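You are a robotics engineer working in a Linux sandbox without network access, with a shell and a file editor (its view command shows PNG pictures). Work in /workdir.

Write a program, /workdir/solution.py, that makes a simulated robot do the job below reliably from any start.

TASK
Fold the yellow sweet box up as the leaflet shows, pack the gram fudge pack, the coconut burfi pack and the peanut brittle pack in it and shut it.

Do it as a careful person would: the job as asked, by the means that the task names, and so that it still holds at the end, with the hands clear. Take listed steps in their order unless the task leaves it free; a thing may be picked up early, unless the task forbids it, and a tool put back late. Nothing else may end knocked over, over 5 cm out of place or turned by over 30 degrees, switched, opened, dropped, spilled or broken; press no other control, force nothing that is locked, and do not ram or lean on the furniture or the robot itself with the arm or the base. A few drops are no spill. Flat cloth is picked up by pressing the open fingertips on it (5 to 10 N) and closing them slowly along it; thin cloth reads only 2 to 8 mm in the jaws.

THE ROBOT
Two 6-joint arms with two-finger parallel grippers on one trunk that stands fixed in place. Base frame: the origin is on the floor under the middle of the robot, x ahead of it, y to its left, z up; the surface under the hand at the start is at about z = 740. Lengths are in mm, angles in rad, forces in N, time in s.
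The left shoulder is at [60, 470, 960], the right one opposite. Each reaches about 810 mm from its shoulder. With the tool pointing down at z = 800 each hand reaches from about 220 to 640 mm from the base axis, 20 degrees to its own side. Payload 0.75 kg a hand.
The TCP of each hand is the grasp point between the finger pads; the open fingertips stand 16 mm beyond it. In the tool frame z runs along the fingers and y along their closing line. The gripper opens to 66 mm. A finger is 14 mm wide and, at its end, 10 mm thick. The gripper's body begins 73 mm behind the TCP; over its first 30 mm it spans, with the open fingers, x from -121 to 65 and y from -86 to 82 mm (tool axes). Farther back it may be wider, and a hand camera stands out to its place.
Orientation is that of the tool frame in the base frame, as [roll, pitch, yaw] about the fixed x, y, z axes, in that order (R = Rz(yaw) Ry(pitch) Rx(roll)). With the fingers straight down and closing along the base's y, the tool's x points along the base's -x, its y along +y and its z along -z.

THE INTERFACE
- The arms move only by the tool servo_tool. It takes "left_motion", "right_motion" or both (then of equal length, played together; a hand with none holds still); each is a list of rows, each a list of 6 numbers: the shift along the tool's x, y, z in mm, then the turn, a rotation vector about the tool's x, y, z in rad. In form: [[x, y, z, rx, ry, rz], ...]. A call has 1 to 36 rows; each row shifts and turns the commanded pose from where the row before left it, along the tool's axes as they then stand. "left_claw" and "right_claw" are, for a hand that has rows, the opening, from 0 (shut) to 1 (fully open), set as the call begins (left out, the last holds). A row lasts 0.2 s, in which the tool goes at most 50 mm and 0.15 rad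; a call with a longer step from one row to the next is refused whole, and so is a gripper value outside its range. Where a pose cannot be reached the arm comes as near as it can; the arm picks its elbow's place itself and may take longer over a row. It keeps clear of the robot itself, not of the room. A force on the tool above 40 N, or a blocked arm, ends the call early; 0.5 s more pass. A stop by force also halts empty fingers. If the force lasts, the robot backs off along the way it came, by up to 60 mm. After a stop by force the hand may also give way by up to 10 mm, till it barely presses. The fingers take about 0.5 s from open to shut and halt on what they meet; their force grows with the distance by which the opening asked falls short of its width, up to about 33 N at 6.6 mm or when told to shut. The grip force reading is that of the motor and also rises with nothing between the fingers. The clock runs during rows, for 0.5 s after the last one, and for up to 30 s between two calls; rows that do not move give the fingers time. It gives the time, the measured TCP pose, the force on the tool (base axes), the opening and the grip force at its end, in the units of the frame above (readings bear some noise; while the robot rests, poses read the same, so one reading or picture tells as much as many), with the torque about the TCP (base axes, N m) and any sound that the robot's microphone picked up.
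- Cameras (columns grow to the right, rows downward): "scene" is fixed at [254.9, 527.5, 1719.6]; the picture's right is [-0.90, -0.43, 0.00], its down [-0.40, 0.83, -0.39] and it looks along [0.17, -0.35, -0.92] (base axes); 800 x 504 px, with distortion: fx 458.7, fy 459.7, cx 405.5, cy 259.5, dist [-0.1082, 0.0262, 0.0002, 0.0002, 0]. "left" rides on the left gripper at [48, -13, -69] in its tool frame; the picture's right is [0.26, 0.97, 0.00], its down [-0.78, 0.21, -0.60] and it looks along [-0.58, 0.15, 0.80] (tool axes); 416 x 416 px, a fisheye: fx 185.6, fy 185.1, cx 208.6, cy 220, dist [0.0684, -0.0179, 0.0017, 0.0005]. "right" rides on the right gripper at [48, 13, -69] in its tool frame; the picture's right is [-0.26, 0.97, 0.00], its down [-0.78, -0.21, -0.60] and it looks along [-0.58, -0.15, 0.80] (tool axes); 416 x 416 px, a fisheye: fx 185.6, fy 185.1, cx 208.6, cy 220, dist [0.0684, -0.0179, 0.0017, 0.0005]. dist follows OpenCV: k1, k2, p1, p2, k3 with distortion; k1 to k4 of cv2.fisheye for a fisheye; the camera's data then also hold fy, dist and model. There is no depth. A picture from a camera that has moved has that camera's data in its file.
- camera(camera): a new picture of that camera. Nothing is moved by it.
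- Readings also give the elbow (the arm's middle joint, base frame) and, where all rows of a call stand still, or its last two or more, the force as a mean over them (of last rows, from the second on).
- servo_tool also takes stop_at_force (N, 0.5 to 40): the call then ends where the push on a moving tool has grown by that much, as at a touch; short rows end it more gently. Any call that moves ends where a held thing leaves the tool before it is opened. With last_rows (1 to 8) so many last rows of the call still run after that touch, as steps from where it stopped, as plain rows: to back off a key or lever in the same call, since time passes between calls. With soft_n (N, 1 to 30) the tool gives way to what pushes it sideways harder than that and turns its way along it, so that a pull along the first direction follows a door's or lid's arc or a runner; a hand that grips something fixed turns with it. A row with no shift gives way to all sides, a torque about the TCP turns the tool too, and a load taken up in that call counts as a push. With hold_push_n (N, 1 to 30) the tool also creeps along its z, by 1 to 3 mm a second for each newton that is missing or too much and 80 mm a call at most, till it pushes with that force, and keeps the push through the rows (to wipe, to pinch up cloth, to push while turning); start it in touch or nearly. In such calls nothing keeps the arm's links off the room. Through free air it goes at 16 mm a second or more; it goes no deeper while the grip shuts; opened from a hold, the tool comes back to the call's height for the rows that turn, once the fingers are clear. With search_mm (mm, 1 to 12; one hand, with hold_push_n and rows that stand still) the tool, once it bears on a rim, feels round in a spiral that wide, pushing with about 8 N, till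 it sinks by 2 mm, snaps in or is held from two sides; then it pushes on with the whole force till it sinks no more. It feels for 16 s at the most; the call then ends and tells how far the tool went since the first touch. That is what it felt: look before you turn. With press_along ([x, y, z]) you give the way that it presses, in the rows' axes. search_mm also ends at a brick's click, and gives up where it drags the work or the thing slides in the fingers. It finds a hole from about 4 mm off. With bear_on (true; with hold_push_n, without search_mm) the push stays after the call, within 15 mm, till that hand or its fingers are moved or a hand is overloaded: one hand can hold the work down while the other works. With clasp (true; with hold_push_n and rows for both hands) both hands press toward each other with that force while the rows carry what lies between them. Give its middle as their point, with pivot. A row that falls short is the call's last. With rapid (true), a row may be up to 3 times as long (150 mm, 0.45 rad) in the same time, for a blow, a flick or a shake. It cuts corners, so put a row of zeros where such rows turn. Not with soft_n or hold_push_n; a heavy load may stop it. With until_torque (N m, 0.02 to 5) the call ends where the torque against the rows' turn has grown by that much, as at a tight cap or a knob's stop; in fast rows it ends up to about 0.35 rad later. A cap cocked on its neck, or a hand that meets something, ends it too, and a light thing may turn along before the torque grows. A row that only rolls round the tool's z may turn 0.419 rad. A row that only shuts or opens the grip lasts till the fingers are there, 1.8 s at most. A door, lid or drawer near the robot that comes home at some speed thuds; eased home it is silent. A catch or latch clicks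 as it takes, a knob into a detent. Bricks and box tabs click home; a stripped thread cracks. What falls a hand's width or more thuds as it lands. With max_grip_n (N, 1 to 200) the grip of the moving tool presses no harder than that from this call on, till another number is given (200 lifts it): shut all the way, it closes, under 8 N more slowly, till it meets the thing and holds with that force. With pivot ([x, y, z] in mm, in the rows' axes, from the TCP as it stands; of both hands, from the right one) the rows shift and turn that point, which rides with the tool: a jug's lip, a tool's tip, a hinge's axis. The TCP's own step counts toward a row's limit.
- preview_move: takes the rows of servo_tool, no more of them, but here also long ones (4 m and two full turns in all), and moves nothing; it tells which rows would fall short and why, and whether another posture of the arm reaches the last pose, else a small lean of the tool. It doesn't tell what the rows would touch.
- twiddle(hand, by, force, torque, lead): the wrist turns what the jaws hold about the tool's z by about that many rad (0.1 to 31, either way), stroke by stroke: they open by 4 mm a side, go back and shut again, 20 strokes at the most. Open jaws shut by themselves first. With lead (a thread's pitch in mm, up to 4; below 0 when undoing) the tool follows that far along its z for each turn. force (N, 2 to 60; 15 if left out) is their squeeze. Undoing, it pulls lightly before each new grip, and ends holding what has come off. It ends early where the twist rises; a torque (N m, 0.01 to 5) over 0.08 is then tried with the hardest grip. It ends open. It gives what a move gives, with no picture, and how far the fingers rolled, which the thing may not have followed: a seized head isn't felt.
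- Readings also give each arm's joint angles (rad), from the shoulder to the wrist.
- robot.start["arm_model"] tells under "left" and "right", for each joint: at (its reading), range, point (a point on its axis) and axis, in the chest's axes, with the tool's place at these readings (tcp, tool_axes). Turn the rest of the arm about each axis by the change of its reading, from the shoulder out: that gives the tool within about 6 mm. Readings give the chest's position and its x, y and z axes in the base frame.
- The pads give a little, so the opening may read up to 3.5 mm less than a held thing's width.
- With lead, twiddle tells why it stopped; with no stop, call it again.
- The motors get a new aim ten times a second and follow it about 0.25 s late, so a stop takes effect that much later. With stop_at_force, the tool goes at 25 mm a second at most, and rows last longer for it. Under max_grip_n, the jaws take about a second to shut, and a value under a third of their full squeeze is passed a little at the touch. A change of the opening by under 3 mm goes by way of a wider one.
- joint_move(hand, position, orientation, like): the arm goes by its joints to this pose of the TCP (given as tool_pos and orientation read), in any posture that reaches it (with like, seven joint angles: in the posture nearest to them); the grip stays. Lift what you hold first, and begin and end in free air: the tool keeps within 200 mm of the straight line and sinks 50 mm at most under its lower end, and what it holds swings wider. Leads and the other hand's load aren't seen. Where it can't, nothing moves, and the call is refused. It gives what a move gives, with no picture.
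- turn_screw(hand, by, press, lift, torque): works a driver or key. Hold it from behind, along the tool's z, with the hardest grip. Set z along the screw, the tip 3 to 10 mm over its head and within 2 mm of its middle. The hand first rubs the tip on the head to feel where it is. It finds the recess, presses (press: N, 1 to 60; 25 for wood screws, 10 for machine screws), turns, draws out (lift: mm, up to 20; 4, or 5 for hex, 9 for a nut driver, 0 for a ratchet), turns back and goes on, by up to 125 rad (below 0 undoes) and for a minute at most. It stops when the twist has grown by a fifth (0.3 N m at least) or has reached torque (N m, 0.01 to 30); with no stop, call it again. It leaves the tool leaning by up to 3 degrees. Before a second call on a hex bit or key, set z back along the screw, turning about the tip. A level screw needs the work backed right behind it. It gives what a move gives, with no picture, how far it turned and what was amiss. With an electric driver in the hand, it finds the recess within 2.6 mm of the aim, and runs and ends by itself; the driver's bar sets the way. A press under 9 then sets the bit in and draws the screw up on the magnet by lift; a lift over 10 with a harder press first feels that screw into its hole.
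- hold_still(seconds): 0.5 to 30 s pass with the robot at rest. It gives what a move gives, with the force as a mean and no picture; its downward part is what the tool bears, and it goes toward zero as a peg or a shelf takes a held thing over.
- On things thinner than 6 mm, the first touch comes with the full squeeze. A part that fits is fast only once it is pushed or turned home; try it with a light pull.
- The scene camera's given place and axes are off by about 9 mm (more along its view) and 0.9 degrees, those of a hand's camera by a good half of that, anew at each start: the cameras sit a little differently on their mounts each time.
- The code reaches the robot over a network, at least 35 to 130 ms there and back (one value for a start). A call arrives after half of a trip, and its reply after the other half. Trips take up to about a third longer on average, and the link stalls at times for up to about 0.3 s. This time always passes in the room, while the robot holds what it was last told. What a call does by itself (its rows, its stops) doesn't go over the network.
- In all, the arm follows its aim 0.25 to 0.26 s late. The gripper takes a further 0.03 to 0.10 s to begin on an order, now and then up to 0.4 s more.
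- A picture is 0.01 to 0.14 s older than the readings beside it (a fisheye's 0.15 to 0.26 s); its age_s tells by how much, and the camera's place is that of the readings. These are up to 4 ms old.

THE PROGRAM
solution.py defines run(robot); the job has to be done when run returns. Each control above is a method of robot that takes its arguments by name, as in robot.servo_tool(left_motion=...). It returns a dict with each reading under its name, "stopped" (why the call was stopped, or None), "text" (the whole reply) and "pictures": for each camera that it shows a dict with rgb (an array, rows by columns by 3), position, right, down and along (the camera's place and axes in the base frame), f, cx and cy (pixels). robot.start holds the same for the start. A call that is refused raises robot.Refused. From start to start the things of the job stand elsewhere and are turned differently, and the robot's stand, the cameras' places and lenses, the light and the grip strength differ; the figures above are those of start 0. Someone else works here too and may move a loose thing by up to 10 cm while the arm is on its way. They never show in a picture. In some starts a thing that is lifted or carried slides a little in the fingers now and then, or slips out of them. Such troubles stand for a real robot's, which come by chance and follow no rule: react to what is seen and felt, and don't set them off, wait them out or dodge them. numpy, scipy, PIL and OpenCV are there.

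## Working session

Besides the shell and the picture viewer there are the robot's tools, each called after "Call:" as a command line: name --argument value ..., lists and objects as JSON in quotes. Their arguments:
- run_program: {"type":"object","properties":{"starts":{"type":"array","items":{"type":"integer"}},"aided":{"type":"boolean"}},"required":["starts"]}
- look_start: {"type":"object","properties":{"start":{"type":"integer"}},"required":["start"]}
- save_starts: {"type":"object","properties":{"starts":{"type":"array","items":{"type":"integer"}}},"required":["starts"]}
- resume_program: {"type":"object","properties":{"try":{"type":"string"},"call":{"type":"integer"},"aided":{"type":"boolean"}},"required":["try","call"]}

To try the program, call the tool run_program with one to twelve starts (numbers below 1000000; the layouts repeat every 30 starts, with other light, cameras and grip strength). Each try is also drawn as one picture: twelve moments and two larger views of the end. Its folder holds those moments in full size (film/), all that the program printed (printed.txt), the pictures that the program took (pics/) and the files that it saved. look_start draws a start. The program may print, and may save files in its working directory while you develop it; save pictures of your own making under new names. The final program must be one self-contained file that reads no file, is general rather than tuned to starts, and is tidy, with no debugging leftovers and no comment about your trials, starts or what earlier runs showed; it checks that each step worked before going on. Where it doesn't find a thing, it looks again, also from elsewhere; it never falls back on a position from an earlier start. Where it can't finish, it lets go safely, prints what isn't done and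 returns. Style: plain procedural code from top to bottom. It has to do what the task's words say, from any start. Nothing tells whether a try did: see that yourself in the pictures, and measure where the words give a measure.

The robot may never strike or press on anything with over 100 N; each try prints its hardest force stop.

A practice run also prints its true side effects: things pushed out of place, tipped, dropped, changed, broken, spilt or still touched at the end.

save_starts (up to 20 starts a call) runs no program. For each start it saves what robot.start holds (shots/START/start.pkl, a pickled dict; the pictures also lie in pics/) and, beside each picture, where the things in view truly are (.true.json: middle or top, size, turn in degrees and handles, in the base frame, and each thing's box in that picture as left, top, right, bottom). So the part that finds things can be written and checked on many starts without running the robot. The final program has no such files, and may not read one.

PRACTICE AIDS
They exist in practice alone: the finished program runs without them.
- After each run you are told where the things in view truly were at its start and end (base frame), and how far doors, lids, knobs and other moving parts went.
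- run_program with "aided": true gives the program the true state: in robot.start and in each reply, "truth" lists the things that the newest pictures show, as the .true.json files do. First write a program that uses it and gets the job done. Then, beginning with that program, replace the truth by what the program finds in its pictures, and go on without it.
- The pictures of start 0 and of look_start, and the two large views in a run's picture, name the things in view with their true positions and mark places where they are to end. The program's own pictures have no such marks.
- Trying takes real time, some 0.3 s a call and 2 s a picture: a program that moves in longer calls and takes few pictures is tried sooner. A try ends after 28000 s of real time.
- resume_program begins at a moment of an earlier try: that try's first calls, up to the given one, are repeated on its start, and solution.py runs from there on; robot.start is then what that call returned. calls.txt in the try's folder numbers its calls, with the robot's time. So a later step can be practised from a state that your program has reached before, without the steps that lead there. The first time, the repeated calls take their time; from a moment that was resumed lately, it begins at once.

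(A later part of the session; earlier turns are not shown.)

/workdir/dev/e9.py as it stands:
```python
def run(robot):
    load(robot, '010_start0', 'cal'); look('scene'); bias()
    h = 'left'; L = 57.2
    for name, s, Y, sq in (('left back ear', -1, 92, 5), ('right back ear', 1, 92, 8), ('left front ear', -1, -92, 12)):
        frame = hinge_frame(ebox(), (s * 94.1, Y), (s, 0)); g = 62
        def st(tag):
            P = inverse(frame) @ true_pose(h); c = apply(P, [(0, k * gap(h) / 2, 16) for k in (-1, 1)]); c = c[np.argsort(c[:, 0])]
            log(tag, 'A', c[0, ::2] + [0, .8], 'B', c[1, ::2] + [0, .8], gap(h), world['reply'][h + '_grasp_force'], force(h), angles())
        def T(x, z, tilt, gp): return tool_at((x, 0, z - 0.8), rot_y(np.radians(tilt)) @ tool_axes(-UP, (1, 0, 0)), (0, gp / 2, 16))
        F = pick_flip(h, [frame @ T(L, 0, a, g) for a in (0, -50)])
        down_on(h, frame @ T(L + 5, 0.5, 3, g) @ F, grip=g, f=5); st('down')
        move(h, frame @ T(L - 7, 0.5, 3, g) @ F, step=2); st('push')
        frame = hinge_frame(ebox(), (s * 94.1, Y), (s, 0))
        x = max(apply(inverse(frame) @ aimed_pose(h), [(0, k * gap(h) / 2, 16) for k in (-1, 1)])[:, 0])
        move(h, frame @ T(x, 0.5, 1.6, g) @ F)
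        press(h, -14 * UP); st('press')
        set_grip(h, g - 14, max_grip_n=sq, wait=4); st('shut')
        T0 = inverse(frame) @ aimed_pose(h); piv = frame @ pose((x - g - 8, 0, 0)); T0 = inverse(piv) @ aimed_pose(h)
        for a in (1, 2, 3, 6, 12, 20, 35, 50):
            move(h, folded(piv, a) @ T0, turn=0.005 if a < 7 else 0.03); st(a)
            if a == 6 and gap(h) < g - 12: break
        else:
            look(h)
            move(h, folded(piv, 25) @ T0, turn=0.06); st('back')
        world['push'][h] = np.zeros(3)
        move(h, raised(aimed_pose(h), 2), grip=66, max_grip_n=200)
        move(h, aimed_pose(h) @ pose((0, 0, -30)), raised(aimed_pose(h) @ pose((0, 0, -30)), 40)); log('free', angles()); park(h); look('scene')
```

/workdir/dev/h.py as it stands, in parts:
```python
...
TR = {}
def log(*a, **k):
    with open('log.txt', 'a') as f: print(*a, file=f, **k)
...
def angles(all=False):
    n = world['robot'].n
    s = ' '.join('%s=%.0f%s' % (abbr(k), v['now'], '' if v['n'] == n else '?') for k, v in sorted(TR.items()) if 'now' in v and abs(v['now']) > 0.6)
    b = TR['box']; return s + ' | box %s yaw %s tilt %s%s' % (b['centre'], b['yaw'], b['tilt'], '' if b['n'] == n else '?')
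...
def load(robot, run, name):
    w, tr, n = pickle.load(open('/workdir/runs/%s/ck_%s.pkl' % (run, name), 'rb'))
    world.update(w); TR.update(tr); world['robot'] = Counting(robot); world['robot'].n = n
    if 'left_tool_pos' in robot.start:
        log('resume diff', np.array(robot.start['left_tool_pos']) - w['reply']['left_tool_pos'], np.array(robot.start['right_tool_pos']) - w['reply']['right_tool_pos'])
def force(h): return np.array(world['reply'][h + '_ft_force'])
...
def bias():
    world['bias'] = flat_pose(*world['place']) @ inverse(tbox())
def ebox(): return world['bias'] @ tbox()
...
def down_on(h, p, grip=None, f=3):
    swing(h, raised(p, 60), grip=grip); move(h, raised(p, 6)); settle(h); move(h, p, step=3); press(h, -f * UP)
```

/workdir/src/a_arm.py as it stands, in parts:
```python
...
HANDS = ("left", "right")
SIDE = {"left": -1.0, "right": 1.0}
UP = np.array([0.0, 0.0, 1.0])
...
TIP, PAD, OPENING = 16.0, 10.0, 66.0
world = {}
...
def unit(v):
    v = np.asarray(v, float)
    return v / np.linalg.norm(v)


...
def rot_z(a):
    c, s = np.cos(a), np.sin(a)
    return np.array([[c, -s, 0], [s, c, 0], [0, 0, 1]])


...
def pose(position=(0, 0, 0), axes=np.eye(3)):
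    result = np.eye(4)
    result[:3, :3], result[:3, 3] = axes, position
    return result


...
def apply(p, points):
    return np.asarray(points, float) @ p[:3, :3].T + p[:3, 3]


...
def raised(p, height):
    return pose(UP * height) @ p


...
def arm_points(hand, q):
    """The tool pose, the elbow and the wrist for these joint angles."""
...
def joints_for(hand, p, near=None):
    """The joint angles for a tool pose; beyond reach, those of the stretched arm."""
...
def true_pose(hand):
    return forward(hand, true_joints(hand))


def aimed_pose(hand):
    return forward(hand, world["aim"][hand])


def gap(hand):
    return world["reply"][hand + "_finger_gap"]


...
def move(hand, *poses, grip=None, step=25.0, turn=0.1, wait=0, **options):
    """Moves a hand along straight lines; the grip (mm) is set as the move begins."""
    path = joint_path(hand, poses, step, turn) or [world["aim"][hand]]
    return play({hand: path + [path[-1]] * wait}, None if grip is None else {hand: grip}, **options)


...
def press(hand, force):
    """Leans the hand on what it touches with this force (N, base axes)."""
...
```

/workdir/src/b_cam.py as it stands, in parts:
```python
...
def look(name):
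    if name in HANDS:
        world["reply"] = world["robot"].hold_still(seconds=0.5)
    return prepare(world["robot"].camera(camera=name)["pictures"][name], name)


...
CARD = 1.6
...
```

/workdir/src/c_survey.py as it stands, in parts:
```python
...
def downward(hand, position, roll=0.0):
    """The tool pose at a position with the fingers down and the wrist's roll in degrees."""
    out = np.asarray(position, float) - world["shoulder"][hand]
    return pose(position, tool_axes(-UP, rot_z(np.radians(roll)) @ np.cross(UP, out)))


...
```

Call:
resume_program --try "010_start0" --call 46 --aided true

```text
start 0: the program ran to its end; ended at 203 s after 74 calls; force stops 0; side effects: none; picture: runs/016_start0/film.png
truly, at the start (base frame, mm): yellow sweet box middle [347.0, 310.0, 741.0], turned -107.0 degrees; gram fudge pack middle [419.0, -28.0, 753.0], turned -109.0 degrees; yellow sweet box inside top [351.0, 309.0, 742.0], turned -107.0 degrees; coconut burfi pack middle [489.0, -54.0, 753.0], turned -114.0 degrees; peanut brittle pack middle [559.0, -81.0, 753.0], turned -110.0 degrees; yellow sweet box back wall middle [440.0, 282.0, 741.0], turned to -0.0 degrees (shut 90.0, open 0.0); yellow sweet box front wall middle [254.0, 338.0, 741.0], turned to 0.0 degrees (shut 90.0, open 0.0); yellow sweet box left outer wall middle [385.0, 438.0, 741.0], turned to -0.0 degrees (shut 90.0, open 0.0); yellow sweet box left back ear middle [474.0, 399.0, 741.0], turned to 0.0 degrees (shut 90.0, open 0.0); yellow sweet box left front ear middle [290.0, 454.0, 741.0], turned to -0.0 degrees (shut 90.0, open 0.0); yellow sweet box left wall top middle [397.0, 476.0, 741.0], turned to 0.0 degrees (shut 90.0, open 0.0); yellow sweet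 box right outer wall middle [309.0, 182.0, 741.0], turned to 0.0 degrees (shut 90.0, open 0.0); yellow sweet box right back ear middle [404.0, 166.0, 741.0], turned to 0.0 degrees (shut 90.0, open 0.0); yellow sweet box right front ear middle [220.0, 221.0, 741.0], turned to -0.0 degrees (shut 90.0, open 0.0); yellow sweet box left inner wall middle [408.0, 512.0, 741.0], turned to 0.0 degrees (shut 90.0, open 0.0); yellow sweet box lid middle [532.0, 255.0, 741.0], turned to -0.0 degrees (shut 90.0, open 0.0)
truly, at the end (base frame, mm): yellow sweet box middle [344.0, 301.0, 741.0], turned -103.0 degrees; gram fudge pack middle [419.0, -28.0, 753.0], turned -109.0 degrees; yellow sweet box inside top [348.0, 300.0, 743.0], turned -103.0 degrees; coconut burfi pack middle [489.0, -54.0, 753.0], turned -114.0 degrees; peanut brittle pack middle [559.0, -81.0, 753.0], turned -110.0 degrees; yellow sweet box left inner wall middle [393.0, 506.0, 741.0], turned to -0.0 degrees (shut 90.0, open 0.0); yellow sweet box left front ear middle [279.0, 441.0, 741.0], turned to 0.1 degrees (shut 90.0, open 0.0); orange t-shirt middle [339.0, 862.0, 778.0]; yellow sweet box left wall top middle [384.0, 469.0, 741.0], turned to -0.0 degrees (shut 90.0, open 0.0); small steel tray middle [489.0, -54.0, 744.0], turned -111.0 degrees; yellow sweet box left outer wall middle [375.0, 431.0, 741.0], turned to 0.1 degrees (shut 90.0, open 0.0); blue plastic basin middle [445.0, 857.0, 765.0], turned -90.0 degrees; yellow sweet box right inner wall middle [296.0, 95.0, 741.0], turned to 0.0 degrees (shut 90.0, open 0.0); yellow sweet box front wall middle [250.0, 323.0, 741.0], turned to 0.0 degrees (shut 90.0, open 0.0); yellow sweet box left back ear middle [466.0, 397.0, 742.0], turned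 to 0.6 degrees (shut 90.0, open 0.0); yellow sweet box right wall top middle [304.0, 133.0, 741.0], turned to 0.0 degrees (shut 90.0, open 0.0)
truly, parts that move: yellow sweet box back wall turns from 90 (shut) to 0 (open) degrees: -0 at the start, -0 to -0 on the way, -0 at the end; yellow sweet box front wall turns from 90 (shut) to 0 (open) degrees: 0 at the start, 0 to 0 on the way, 0 at the end; yellow sweet box left outer wall turns from 90 (shut) to 0 (open) degrees: -0 at the start, -0 to 0.1 on the way, 0.1 at the end; yellow sweet box left back ear turns from 90 (shut) to 0 (open) degrees: 0 at the start, 0 to 12.6 on the way, 0.6 at the end; yellow sweet box left front ear turns from 90 (shut) to 0 (open) degrees: -0 at the start, -0 to 1.5 on the way, 0.1 at the end; yellow sweet box left wall top turns from 90 (shut) to 0 (open) degrees: 0 at the start, 0 to 0 on the way, -0 at the end; yellow sweet box right outer wall turns from 90 (shut) to 0 (open) degrees: 0 at the start, 0 to 0 on the way, 0 at the end; yellow sweet box right back ear turns from 90 (shut) to 0 (open) degrees: 0 at the start, 0 to 6.1 on the way, 0.2 at the end
```

```bash
cd /workdir; ./lastlog
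```

```text
## /workdir/runs/016_start0
resume diff [-0.2  0.3  0.3] [-0.3  0.5  0.2]
down A [-1.7  3.9] B [60.1  0.7] 61.9 0.0 [-3.9  0.9  6.2]  | box [347.0, 310.0, 741.0] yaw -107.0 tilt 0
push A [-7.5  4. ] B [55.1  0.8] 62.7 1.2 [ 9.3  3.  -1.4]  | box [346.0, 309.0, 741.0] yaw -107.0 tilt 0
press A [-8.9  2. ] B [53.1  0.4] 62.1 0.2 [11.6  0.1 14.4]  | box [345.0, 306.0, 741.0] yaw -107.0 tilt 0
shut A [-8.9  2.2] B [52.9  0.6] 61.8 6.4 [ 2.4  1.  13.7]  | box [345.0, 306.0, 741.0] yaw -107.0 tilt 0
1 A [-8.9  2.6] B [52.9  1.9] 61.8 6.6 [7.7 0.  3.5] lbe=1 | box [345.0, 305.0, 741.0] yaw -107.0 tilt 0
2 A [-8.5  2.6] B [52.6  2.9] 61.1 5.2 [10.5 -0.5  3.1] lbe=2 | box [345.0, 305.0, 741.0] yaw -107.0 tilt 0
3 A [-8.8  2.7] B [52.3  3.8] 61.1 5.4 [5.4 2.1 2.1] lbe=3 | box [345.0, 305.0, 741.0] yaw -107.0 tilt 0
6 A [-10.4   3. ] B [49.7  7.2] 60.3 6.4 [11.1  0.7  2.5] lbe=6 | box [343.0, 302.0, 741.0] yaw -106.0 tilt 0
12 A [-10.    3.5] B [49.  13.2] 59.8 4.7 [6.2 2.2 5. ] lbe=13 | box [343.0, 302.0, 741.0] yaw -106.0 tilt 0
20 A [-10.2   4.2] B [34.4 17.2] 46.5 0.0 [-6.7  4.  12.5]  | box [343.0, 299.0, 741.0] yaw -105.0 tilt 0
35 A [-13.5   6.5] B [26.4 29.2] 46.0 0.1 [-2.7  6.  12.2]  | box [342.0, 297.0, 741.0] yaw -104.0 tilt 0
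50 A [-15.8   7.9] B [16.7 39. ] 45.1 0.0 [ 0.1  9.4 17.5]  | box [341.0, 296.0, 741.0] yaw -104.0 tilt 0
back A [-15.9   5.2] B [27.9 21.9] 46.9 0.0 [ 4.4 -3.5  3.8]  | box [340.0, 295.0, 741.0] yaw -105.0 tilt 0
free  | box [341.0, 294.0, 741.0] yaw -105.0 tilt 0
down A [0.5 4.1] B [62.5  1.1] 62.1 0.1 [ 1.  -0.2  7.1]  | box [341.0, 294.0, 741.0] yaw -105.0 tilt 0
push A [-6.6  4. ] B [55.4  1.2] 62.0 1.4 [  6.5 -10.4  -2.4]  | box [341.0, 296.0, 741.0] yaw -105.0 tilt 0
press A [-9.1  2.4] B [52.9  1. ] 62.0 0.1 [ 3.3 -4.8 16.7]  | box [341.0, 300.0, 741.0] yaw -105.0 tilt 0
shut A [-9.   2.6] B [52.6  1. ] 61.7 8.7 [ 0.7 -1.5 15. ]  | box [341.0, 300.0, 741.0] yaw -105.0 tilt 0
1 A [-7.9  2.7] B [52.7  2.3] 60.6 5.1 [ 7.1 -9.9  5.3] rbe=1 | box [341.0, 300.0, 741.0] yaw -105.0 tilt 0
2 A [-7.9  2.8] B [52.7  3.1] 60.6 5.0 [ 7.2 -8.   3.8] rbe=2 | box [341.0, 300.0, 741.0] yaw -105.0 tilt 0
3 A [-7.9  2.8] B [50.7  3.9] 58.6 4.8 [  7.7 -10.3   2.9] rbe=3 | box [342.0, 303.0, 741.0] yaw -105.0 tilt 0
6 A [-8.3  3.2] B [50.3  7.1] 58.7 4.6 [ 6.9 -9.1  2.5] rbe=6 | box [342.0, 303.0, 741.0] yaw -105.0 tilt 0
12 A [-8.  4.] B [38.7 11.4] 47.3 0.1 [ 6.3 -7.   1. ]  | box [343.0, 307.0, 741.0] yaw -106.0 tilt 0
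20 A [-8.5  5. ] B [36.8 18.3] 47.2 0.0 [ 3.2 -6.1  2.2]  | box [343.0, 307.0, 741.0] yaw -106.0 tilt 0
35 A [-15.1   6.8] B [25.3 30.1] 46.8 0.0 [ 2.  -6.2  9.2]  | box [346.0, 313.0, 741.0] yaw -106.0 tilt 0
50 A [-17.2   8. ] B [16.1 40. ] 46.3 0.1 [ 3.4 -6.3 14.2]  | box [346.0, 314.0, 741.0] yaw -107.0 tilt 0
back A [-16.    5.3] B [28.6 22.1] 47.7 0.0 [-2.4  2.6  5.9]  | box [346.0, 315.0, 741.0] yaw -106.0 tilt 0
free  | box [347.0, 315.0, 741.0] yaw -106.0 tilt 0
down A [2.7 3.9] B [64.3  0.8] 61.7 0.0 [ 1.7 -0.1  2.3]  | box [347.0, 315.0, 741.0] yaw -106.0 tilt 0
push A [-8.9  4.2] B [53.3  1. ] 62.3 2.4 [ 6.6  4.5 -0.6]  | box [346.0, 312.0, 741.0] yaw -105.0 tilt 0
press A [-5.3  2.1] B [56.1  0.4] 61.4 0.0 [ 7.5  0.9 16.4]  | box [346.0, 311.0, 741.0] yaw -105.0 tilt 0
shut A [-5.4  2.1] B [55.9  0.4] 61.3 10.0 [ 4.8 -0.1 15.6]  | box [346.0, 311.0, 741.0] yaw -105.0 tilt 0
1 A [-2.8  2.6] B [54.8  2. ] 57.6 4.6 [8.5 0.4 0.8] lfe=2 | box [346.0, 310.0, 741.0] yaw -105.0 tilt 0
2 A [1.6 2.4] B [49.4  2.6] 47.8 0.1 [7.3 2.5 4. ]  | box [345.0, 307.0, 741.0] yaw -104.0 tilt 0
3 A [1.5 2.4] B [49.5  3.6] 48.0 0.1 [4.1 3.3 0.5]  | box [345.0, 307.0, 741.0] yaw -104.0 tilt 0
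6 A [0.8 2.7] B [48.7  6.2] 48.0 0.1 [6.6 1.4 2.7]  | box [345.0, 307.0, 741.0] yaw -104.0 tilt 0
free  | box [344.0, 301.0, 741.0] yaw -103.0 tilt 0
```

```bash
cd /workdir; python3 - <<'EOF'
s=open('dev/e9.py').read()
s=s.replace("(('left back ear', -1, 92, 5), ('right back ear', 1, 92, 8), ('left front ear', -1, -92, 12))","(('left back ear', -1, 92, 4), ('right back ear', 1, 92, 6), ('left front ear', -1, -92, 3))")
s=s.replace("g = 62","g = 58").replace("press(h, -14 * UP)","press(h, -22 * UP)").replace("g - 14, max_grip_n","g - 7, max_grip_n")
s=s.replace("(1, 2, 3, 6, 12, 20, 35, 50)","(2, 6, 10, 15, 20, 25, 30, 40, 50)").replace("turn=0.005 if a < 7 else 0.03","turn=0.005 if a < 7 else 0.012").replace("if a == 6 and gap(h) < g - 12: break","if TR[name]['now'] < a / 2 - 2: break")
s=s.replace("log(tag, 'A', c[0, ::2] + [0, .8], 'B', c[1, ::2] + [0, .8], gap(h), world['reply'][h + '_grasp_force'], force(h), angles())","log(tag, 'A', c[0, ::2] + [0, .8], 'B', c[1, ::2] + [0, .8], gap(h), world['reply'][h + '_grasp_force'], force(h), TR[name]['now'], angles().split('|')[1][5:20])")
s=s.replace("; st('down')","").replace("; st('push')","")
open('dev/e9.py','w').write(s)
EOF
./b dev/p0.py dev/e9.py
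```

```text
(no output)
```

Call:
resume_program --try "010_start0" --call 46 --aided true

```text
start 0: the program ran to its end; ended at 193 s after 61 calls; force stops 0; side effects: none; picture: runs/017_start0/film.png
truly, at the start (base frame, mm): yellow sweet box middle [347.0, 310.0, 741.0], turned -107.0 degrees; gram fudge pack middle [419.0, -28.0, 753.0], turned -109.0 degrees; yellow sweet box inside top [351.0, 309.0, 742.0], turned -107.0 degrees; coconut burfi pack middle [489.0, -54.0, 753.0], turned -114.0 degrees; peanut brittle pack middle [559.0, -81.0, 753.0], turned -110.0 degrees; yellow sweet box back wall middle [440.0, 282.0, 741.0], turned to -0.0 degrees (shut 90.0, open 0.0); yellow sweet box front wall middle [254.0, 338.0, 741.0], turned to 0.0 degrees (shut 90.0, open 0.0); yellow sweet box left outer wall middle [385.0, 438.0, 741.0], turned to -0.0 degrees (shut 90.0, open 0.0); yellow sweet box left back ear middle [474.0, 399.0, 741.0], turned to 0.0 degrees (shut 90.0, open 0.0); yellow sweet box left front ear middle [290.0, 454.0, 741.0], turned to -0.0 degrees (shut 90.0, open 0.0); yellow sweet box left wall top middle [397.0, 476.0, 741.0], turned to 0.0 degrees (shut 90.0, open 0.0); yellow sweet box right outer wall middle [309.0, 182.0, 741.0], turned to 0.0 degrees (shut 90.0, open 0.0); yellow sweet box right back ear middle [404.0, 166.0, 741.0], turned to 0.0 degrees (shut 90.0, open 0.0); yellow sweet box right front ear middle [220.0, 221.0, 741.0], turned to -0.0 degrees (shut 90.0, open 0.0); yellow sweet box left inner wall middle [408.0, 512.0, 741.0], turned to 0.0 degrees (shut 90.0, open 0.0); yellow sweet box lid middle [532.0, 255.0, 741.0], turned to -0.0 degrees (shut 90.0, open 0.0)
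truly, at the end (base frame, mm): yellow sweet box middle [349.0, 306.0, 741.0], turned -107.0 degrees; gram fudge pack middle [419.0, -28.0, 753.0], turned -109.0 degrees; yellow sweet box inside top [353.0, 305.0, 743.0], turned -107.0 degrees; coconut burfi pack middle [489.0, -54.0, 753.0], turned -114.0 degrees; peanut brittle pack middle [559.0, -81.0, 753.0], turned -110.0 degrees; yellow sweet box left front ear middle [294.0, 451.0, 741.0], turned to 0.2 degrees (shut 90.0, open 0.0); orange t-shirt middle [339.0, 862.0, 778.0]; yellow sweet box left inner wall middle [412.0, 508.0, 741.0], turned to -0.0 degrees (shut 90.0, open 0.0); yellow sweet box left wall top middle [400.0, 471.0, 741.0], turned to 0.0 degrees (shut 90.0, open 0.0); small steel tray middle [489.0, -54.0, 744.0], turned -111.0 degrees; yellow sweet box left outer wall middle [389.0, 434.0, 741.0], turned to 0.1 degrees (shut 90.0, open 0.0); blue plastic basin middle [445.0, 857.0, 765.0], turned -90.0 degrees; yellow sweet box front wall middle [256.0, 335.0, 741.0], turned to 0.0 degrees (shut 90.0, open 0.0); yellow sweet box right inner wall middle [287.0, 105.0, 741.0], turned to -0.0 degrees (shut 90.0, open 0.0); yellow sweet box left back ear middle [477.0, 394.0, 741.0], turned to 0.2 degrees (shut 90.0, open 0.0); yellow sweet box right wall top middle [298.0, 141.0, 741.0], turned to -0.0 degrees (shut 90.0, open 0.0)
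truly, parts that move: yellow sweet box back wall turns from 90 (shut) to 0 (open) degrees: -0 at the start, -0.1 to -0 on the way, -0.1 at the end; yellow sweet box front wall turns from 90 (shut) to 0 (open) degrees: 0 at the start, 0 to 0 on the way, 0 at the end; yellow sweet box left outer wall turns from 90 (shut) to 0 (open) degrees: -0 at the start, -0 to 0.1 on the way, 0.1 at the end; yellow sweet box left back ear turns from 90 (shut) to 0 (open) degrees: 0 at the start, 0 to 9.3 on the way, 0.2 at the end; yellow sweet box left front ear turns from 90 (shut) to 0 (open) degrees: -0 at the start, -0 to 6.3 on the way, 0.2 at the end; yellow sweet box left wall top turns from 90 (shut) to 0 (open) degrees: 0 at the start, 0 to 0 on the way, 0 at the end; yellow sweet box right outer wall turns from 90 (shut) to 0 (open) degrees: 0 at the start, 0 to 0.1 on the way, 0 at the end; yellow sweet box right back ear turns from 90 (shut) to 0 (open) degrees: 0 at the start, 0 to 23.3 on the way, 6.5 at the end
```

```bash
cd /workdir; ./lastlog
```

```text
## /workdir/runs/017_start0
resume diff [-0.2  0.3  0.3] [-0.3  0.5  0.2]
press A [-5.  2.] B [53.   0.8] 58.0 0.1 [ 9.   0.2 20.9] 0.2 [345.0, 307.0, 
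shut A [-5.2  2. ] B [52.6  0.8] 57.8 3.3 [11.2 -0.4 21. ] 0.1 [345.0, 307.0, 
2 A [-5.7  2.5] B [52.1  2.8] 57.8 2.3 [9.2 1.5 7.7] 1.9 [344.0, 306.0, 
6 A [-7.   2.8] B [50.5  6.4] 57.7 2.4 [10.7  2.3  7. ] 5.6 [344.0, 303.0, 
10 A [-8.   2.9] B [49.   9.9] 57.4 1.8 [10.1  3.7  9.1] 9.3 [343.0, 302.0, 
15 A [-10.6   3.6] B [40.  13.6] 51.6 0.1 [ 1.2  3.5 12.1] 0.0 [342.0, 298.0, 
free  | box [342.0, 295.0, 741.0] yaw -105.0 tilt 0
press A [-3.5  2.4] B [54.5  1.2] 58.0 1.0 [ 8.  -8.6 23.5] 0.4 [342.0, 299.0, 
shut A [-4.1  2.5] B [53.9  1.3] 58.0 5.7 [ 1.  -3.7 22.9] 0.4 [343.0, 299.0, 
2 A [-4.2  2.7] B [53.5  2.9] 57.7 5.8 [  9.  -11.   10.6] 1.9 [342.0, 300.0, 
6 A [-5.6  2.8] B [52.   6.3] 57.7 5.0 [  6.5 -10.4  11.8] 5.4 [342.0, 303.0, 
10 A [-6.6  3.1] B [50.6 10.1] 57.6 4.1 [ 1.7 -8.6 12.5] 9.1 [343.0, 304.0, 
15 A [-10.1   3.4] B [46.  14.3] 57.2 3.6 [  4.8 -10.9  12.4] 13.5 [346.0, 309.0, 
20 A [-11.8   3.9] B [42.9 18.9] 56.8 6.1 [  4.1 -10.7  12.8] 18.4 [348.0, 311.0, 
25 A [-14.2   4.9] B [38.6 23.8] 56.2 4.7 [  5.1 -11.   13.2] 23.3 [350.0, 314.0, 
30 A [-15.8   4.4] B [31.8 25.8] 52.4 0.1 [ 0.4 -7.8 25.9] 6.5 [351.0, 316.0, 
free rbe=6 | box [351.0, 314.0, 741.0] yaw -109.0 tilt 0
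press A [-2.6  1.7] B [55.2  0.2] 57.8 0.2 [ 8.   2.5 22.6] 0.0 [350.0, 309.0, 
shut A [-2.7  1.8] B [55.1  0.3] 57.9 3.6 [ 2.8  2.1 18.4] 0.1 [350.0, 309.0, 
2 A [-2.5  2.3] B [55.4  2.8] 57.9 2.9 [ 5.2 -0.5  5.8] 2.2 [350.0, 309.0, 
6 A [-2.6  2.4] B [54.6  6.8] 57.3 3.3 [ 7.  -1.2  9.7] 6.3 [350.0, 309.0, 
10 A [-1.2  3.1] B [48.9 10.1] 50.6 0.0 [4.  0.  3.1] 0.1 [350.0, 310.0, 
free rbe=6 | box [349.0, 306.0, 741.0] yaw -107.0 tilt 0
```

```bash
cd /workdir
cat > dev/e10.py <<'EOF'
def run(robot):
    load(robot, '010_start0', 'cal'); look('scene'); bias()
    h = 'left'
    p = apply(ebox(), (0, 100, CARD)); rad = unit((p - world['shoulder'][h]) * [1, 1, 0]); tan = np.cross(UP, rad)
    for where, p in (('card', p), ('table', world['shoulder'][h] * [1, 1, 0] + [430, 130, 740])):
        rad = unit((p - world['shoulder'][h]) * [1, 1, 0]); tan = np.cross(UP, rad)
        down_on(h, downward(h, p + UP * TIP), grip=0, f=1); log(where, np.linalg.norm((p - world['shoulder'][h])[:2]), world['aim'][h])
        for k, n in enumerate((4, 10, 18, 26, 18, 10, 4) if where == 'card' else (4, 8, 12)):
            s = (-1) ** k
            press(h, -n * UP); z0 = true_pose(h)[2, 3] - 756; out = []
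            for i in range(1, 30):
                a = true_pose(h)[:3, 3]
                world['push'][h] = -n * UP + s * tan * (i * 0.1 * n)
                move(h); d = (true_pose(h)[:3, 3] - a) @ tan * s
                out.append('%.1f/%.1f' % (force(h) @ tan * -s, d))
                if (true_pose(h)[:3, 3] - p) @ tan * s > 12: break
            log(n, 'z %.2f %.2f' % (z0, true_pose(h)[2, 3] - 756), 'Fz', force(h)[2], 'Fr %.1f' % (force(h) @ rad), ' '.join(out[-7:]))
            world['push'][h] = -n * UP; move(h)
        press(h, np.zeros(3)); move(h, raised(aimed_pose(h), 60))
EOF
./b dev/p0.py dev/e10.py
```

```text
(no output)
```

Call:
resume_program --try "010_start0" --call 46 --aided true

```text
start 0: the program ran to its end; ended at 167 s after 91 calls; force stops 2, the hardest at 40 N; side effects: none; picture: runs/018_start0/film.png
truly, at the start (base frame, mm): yellow sweet box middle [347.0, 310.0, 741.0], turned -107.0 degrees; gram fudge pack middle [419.0, -28.0, 753.0], turned -109.0 degrees; yellow sweet box inside top [351.0, 309.0, 742.0], turned -107.0 degrees; coconut burfi pack middle [489.0, -54.0, 753.0], turned -114.0 degrees; peanut brittle pack middle [559.0, -81.0, 753.0], turned -110.0 degrees; yellow sweet box back wall middle [440.0, 282.0, 741.0], turned to -0.0 degrees (shut 90.0, open 0.0); yellow sweet box front wall middle [254.0, 338.0, 741.0], turned to 0.0 degrees (shut 90.0, open 0.0); yellow sweet box left outer wall middle [385.0, 438.0, 741.0], turned to -0.0 degrees (shut 90.0, open 0.0); yellow sweet box left back ear middle [474.0, 399.0, 741.0], turned to 0.0 degrees (shut 90.0, open 0.0); yellow sweet box left front ear middle [290.0, 454.0, 741.0], turned to -0.0 degrees (shut 90.0, open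 0.0); yellow sweet box left wall top middle [397.0, 476.0, 741.0], turned to 0.0 degrees (shut 90.0, open 0.0); yellow sweet box right outer wall middle [309.0, 182.0, 741.0], turned to 0.0 degrees (shut 90.0, open 0.0); yellow sweet box right back ear middle [404.0, 166.0, 741.0], turned to 0.0 degrees (shut 90.0, open 0.0); yellow sweet box right front ear middle [220.0, 221.0, 741.0], turned to -0.0 degrees (shut 90.0, open 0.0); yellow sweet box left inner wall middle [408.0, 512.0, 741.0], turned to 0.0 degrees (shut 90.0, open 0.0); yellow sweet box lid middle [532.0, 255.0, 741.0], turned to -0.0 degrees (shut 90.0, open 0.0)
truly, at the end (base frame, mm): yellow sweet box middle [346.0, 312.0, 741.0], turned -106.0 degrees; gram fudge pack middle [419.0, -28.0, 753.0], turned -109.0 degrees; yellow sweet box inside top [350.0, 311.0, 743.0], turned -106.0 degrees; coconut burfi pack middle [489.0, -54.0, 753.0], turned -114.0 degrees; peanut brittle pack middle [559.0, -81.0, 753.0], turned -110.0 degrees; yellow sweet box left inner wall middle [404.0, 516.0, 741.0], turned to 0.0 degrees (shut 90.0, open 0.0); yellow sweet box left wall top middle [393.0, 479.0, 741.0], turned to -0.0 degrees (shut 90.0, open 0.0); yellow sweet box left outer wall middle [383.0, 441.0, 741.0], turned to 0.0 degrees (shut 90.0, open 0.0); yellow sweet box left back ear middle [472.0, 403.0, 742.0], turned to 0.6 degrees (shut 90.0, open 0.0); yellow sweet box left lid wing middle [564.0, 370.0, 742.0], turned to 0.5 degrees (shut 90.0, open 0.0); yellow sweet box left front ear middle [287.0, 456.0, 741.0], turned to 0.0 degrees (shut 90.0, open 0.0); blue plastic basin middle [445.0, 857.0, 765.0], turned -90.0 degrees; checked towel middle [543.0, 865.0, 769.0]; orange t-shirt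 middle [339.0, 862.0, 778.0]; small steel tray middle [489.0, -54.0, 744.0], turned -111.0 degrees; yellow sweet box back wall middle [440.0, 286.0, 741.0], turned to -0.0 degrees (shut 90.0, open 0.0)
truly, parts that move: yellow sweet box back wall turns from 90 (shut) to 0 (open) degrees: -0 at the start, -0 to 0.1 on the way, -0 at the end; yellow sweet box front wall turns from 90 (shut) to 0 (open) degrees: 0 at the start, 0 to 0 on the way, 0 at the end; yellow sweet box left outer wall turns from 90 (shut) to 0 (open) degrees: -0 at the start, -0 to -0 on the way, 0 at the end; yellow sweet box left back ear turns from 90 (shut) to 0 (open) degrees: 0 at the start, 0 to 0.6 on the way, 0.6 at the end; yellow sweet box left front ear turns from 90 (shut) to 0 (open) degrees: -0 at the start, -0 to -0 on the way, 0 at the end; yellow sweet box left wall top turns from 90 (shut) to 0 (open) degrees: 0 at the start, 0 to 0 on the way, -0 at the end; yellow sweet box right outer wall turns from 90 (shut) to 0 (open) degrees: 0 at the start, 0 to 0.1 on the way, 0 at the end; yellow sweet box right back ear turns from 90 (shut) to 0 (open) degrees: 0 at the start, 0 to 0.5 on the way, 0.5 at the end
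```

```bash
cd /workdir; ./lastlog
```

```text
## /workdir/runs/018_start0
resume diff [-0.2  0.3  0.3] [-0.3  0.5  0.2]
card 425.3311391731171 [ 0.5  0.6  1.8 -0.   0.8  0. ]
4 z 2.80 2.86 Fz 9.8 Fr -2.2 5.2/0.1 3.8/2.3 4.3/1.8 5.5/1.9 4.2/3.0 4.7/2.6 4.5/1.4
10 z 2.69 2.73 Fz 13.1 Fr 4.1 8.0/1.3 7.4/5.8 6.6/5.6 6.8/7.7
  STOP 74 stopped in row 1 (left hand): the force on the tool passed its limit at 40 N (the readings are from after the stop); the commanded pose is now the measured one
18 z 2.51 2.83 Fz 13.1 Fr 6.9 10.5/4.9 0.3/3.3 5.2/19.0
26 z 2.58 2.53 Fz 29.2 Fr 1.0 9.8/7.1 11.4/13.7
18 z 15.81 16.00 Fz -4.8 Fr 1.2 1.1/7.3
10 z 20.89 24.35 Fz -4.2 Fr 2.9 0.8/5.6 0.7/7.0 1.7/5.7 0.1/6.9 0.3/5.6
4 z 28.76 28.96 Fz -5.5 Fr 2.1 0.6/0.6
table 449.22154890432404 [-0.3  0.7  1.7 -0.   0.8 -0. ]
4 z 0.55 0.40 Fz 9.4 Fr -4.7 8.1/0.4 9.2/1.6 9.2/2.1 8.0/4.3 9.1/1.9 9.2/2.5 10.1/2.2
8 z 0.42 0.79 Fz 12.1 Fr -0.3 12.3/3.1 12.8/0.8 14.7/1.6 16.5/2.9 16.4/4.8 17.0/4.0 15.7/8.4
  STOP 133 stopped in row 1 (left hand): the force on the tool passed its limit at 40 N (the readings are from after the stop); the commanded pose is now the measured one
12 z 0.48 1.13 Fz 0.9 Fr -1.8 11.1/0.4 14.7/1.2 15.8/3.3 18.8/4.9 -0.9/7.4 1.5/34.2
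```

```bash
cd /workdir
cat > tmp/fr.py <<'EOF'
import pickle,numpy as np
exec(open('src/a_arm.py').read())
world['shoulder']={'left':np.array([60.,470,960]),'right':np.array([60.,-470,960])}
rows=[]
for s in (28,8,6):
    _,out=pickle.load(open(f'runs/009_start{s}/out.pkl','rb'))
    for o in out:
        h=o['h']; q=joints_for(h,pose(*o['pose']),o['q']); tool,el,wr=arm_points(h,q); ou=rot_z(SIDE[h]*q[0])[:,0]
        lev=(np.array([el,wr,tool[:3,3]])-world['shoulder'][h])@ou
        rows.append((s,h,lev@[.0092,.0092,.004],(lev[1:]-lev[0])@[.0092,.004],np.degrees(o['qc']-o['q0']),np.degrees(q-o['qc'])))
for j,name,li in ((1,'shoulder',2),(2,'elbow',3)):
  for s in (28,8,6):
    for h in HANDS:
      R=[r for r in rows if r[0]==s and r[1]==h and abs(r[4][j])>4]
      L=np.array([r[li] for r in R]); d=np.sign([r[4][j] for r in R]); e=np.array([r[5][j] for r in R])
      A=np.c_[np.ones(len(L)),L-L.mean(),-d,-d*(L-L.mean())]; x=np.linalg.lstsq(A,e,rcond=None)[0]
      print(name,s,h,len(L),'load %.1f..%.1f mean %.1f'%(L.min(),L.max(),L.mean()),x.round(3),'res',(e-A@x).std().round(3))
EOF
python3 tmp/fr.py
```

```text
shoulder 28 left 29 load 3.9..10.0 mean 7.0 [0.68  0.216 1.035 0.092] res 0.2
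shoulder 28 right 12 load 7.3..10.4 mean 9.0 [ 0.441  0.237  1.093 -0.007] res 0.122
shoulder 8 left 31 load 3.5..10.0 mean 6.8 [0.375 0.197 1.035 0.01 ] res 0.126
shoulder 8 right 11 load 8.5..10.7 mean 9.7 [0.554 0.164 1.196 0.078] res 0.114
shoulder 6 left 31 load 3.6..10.2 mean 7.1 [0.335 0.26  1.13  0.008] res 0.28
shoulder 6 right 12 load 8.2..10.8 mean 9.6 [ 1.726  0.199  1.217 -0.048] res 0.086
elbow 28 left 32 load 2.8..3.9 mean 3.3 [-0.271 -0.228  0.278  0.074] res 0.324
elbow 28 right 13 load 3.5..4.3 mean 3.9 [ 0.078 -0.228  0.4   -0.119] res 0.24
elbow 8 left 32 load 2.6..3.8 mean 3.2 [-0.147 -0.307  0.28  -0.118] res 0.241
elbow 8 right 13 load 3.8..4.4 mean 4.1 [ 0.012  0.108  0.22  -0.003] res 0.217
elbow 6 left 31 load 2.7..3.9 mean 3.2 [-0.191 -0.52   0.263 -0.346] res 0.557
elbow 6 right 12 load 3.7..4.4 mean 4.0 [-0.367 -3.08   0.97   4.062] res 0.256
```

```bash
cd /workdir; ls; wc -l src/* dev/*
```

```text
b
ck
dev
lastlog
pics
runs
shots
solution.py
src
start0
tmp
  310 src/a_arm.py
  232 src/b_cam.py
   62 src/c_survey.py
   15 dev/e1.py
   19 dev/e10.py
   18 dev/e2.py
   23 dev/e3.py
   24 dev/e4.py
   25 dev/e5.py
   21 dev/e6.py
   14 dev/e7.py
    7 dev/e8.py
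   27 dev/e9.py
   52 dev/h.py
   96 dev/lib0.py
   23 dev/lib1.py
   15 dev/mont.py
   44 dev/p0.py
   94 dev/vis0.py
 1121 total
```

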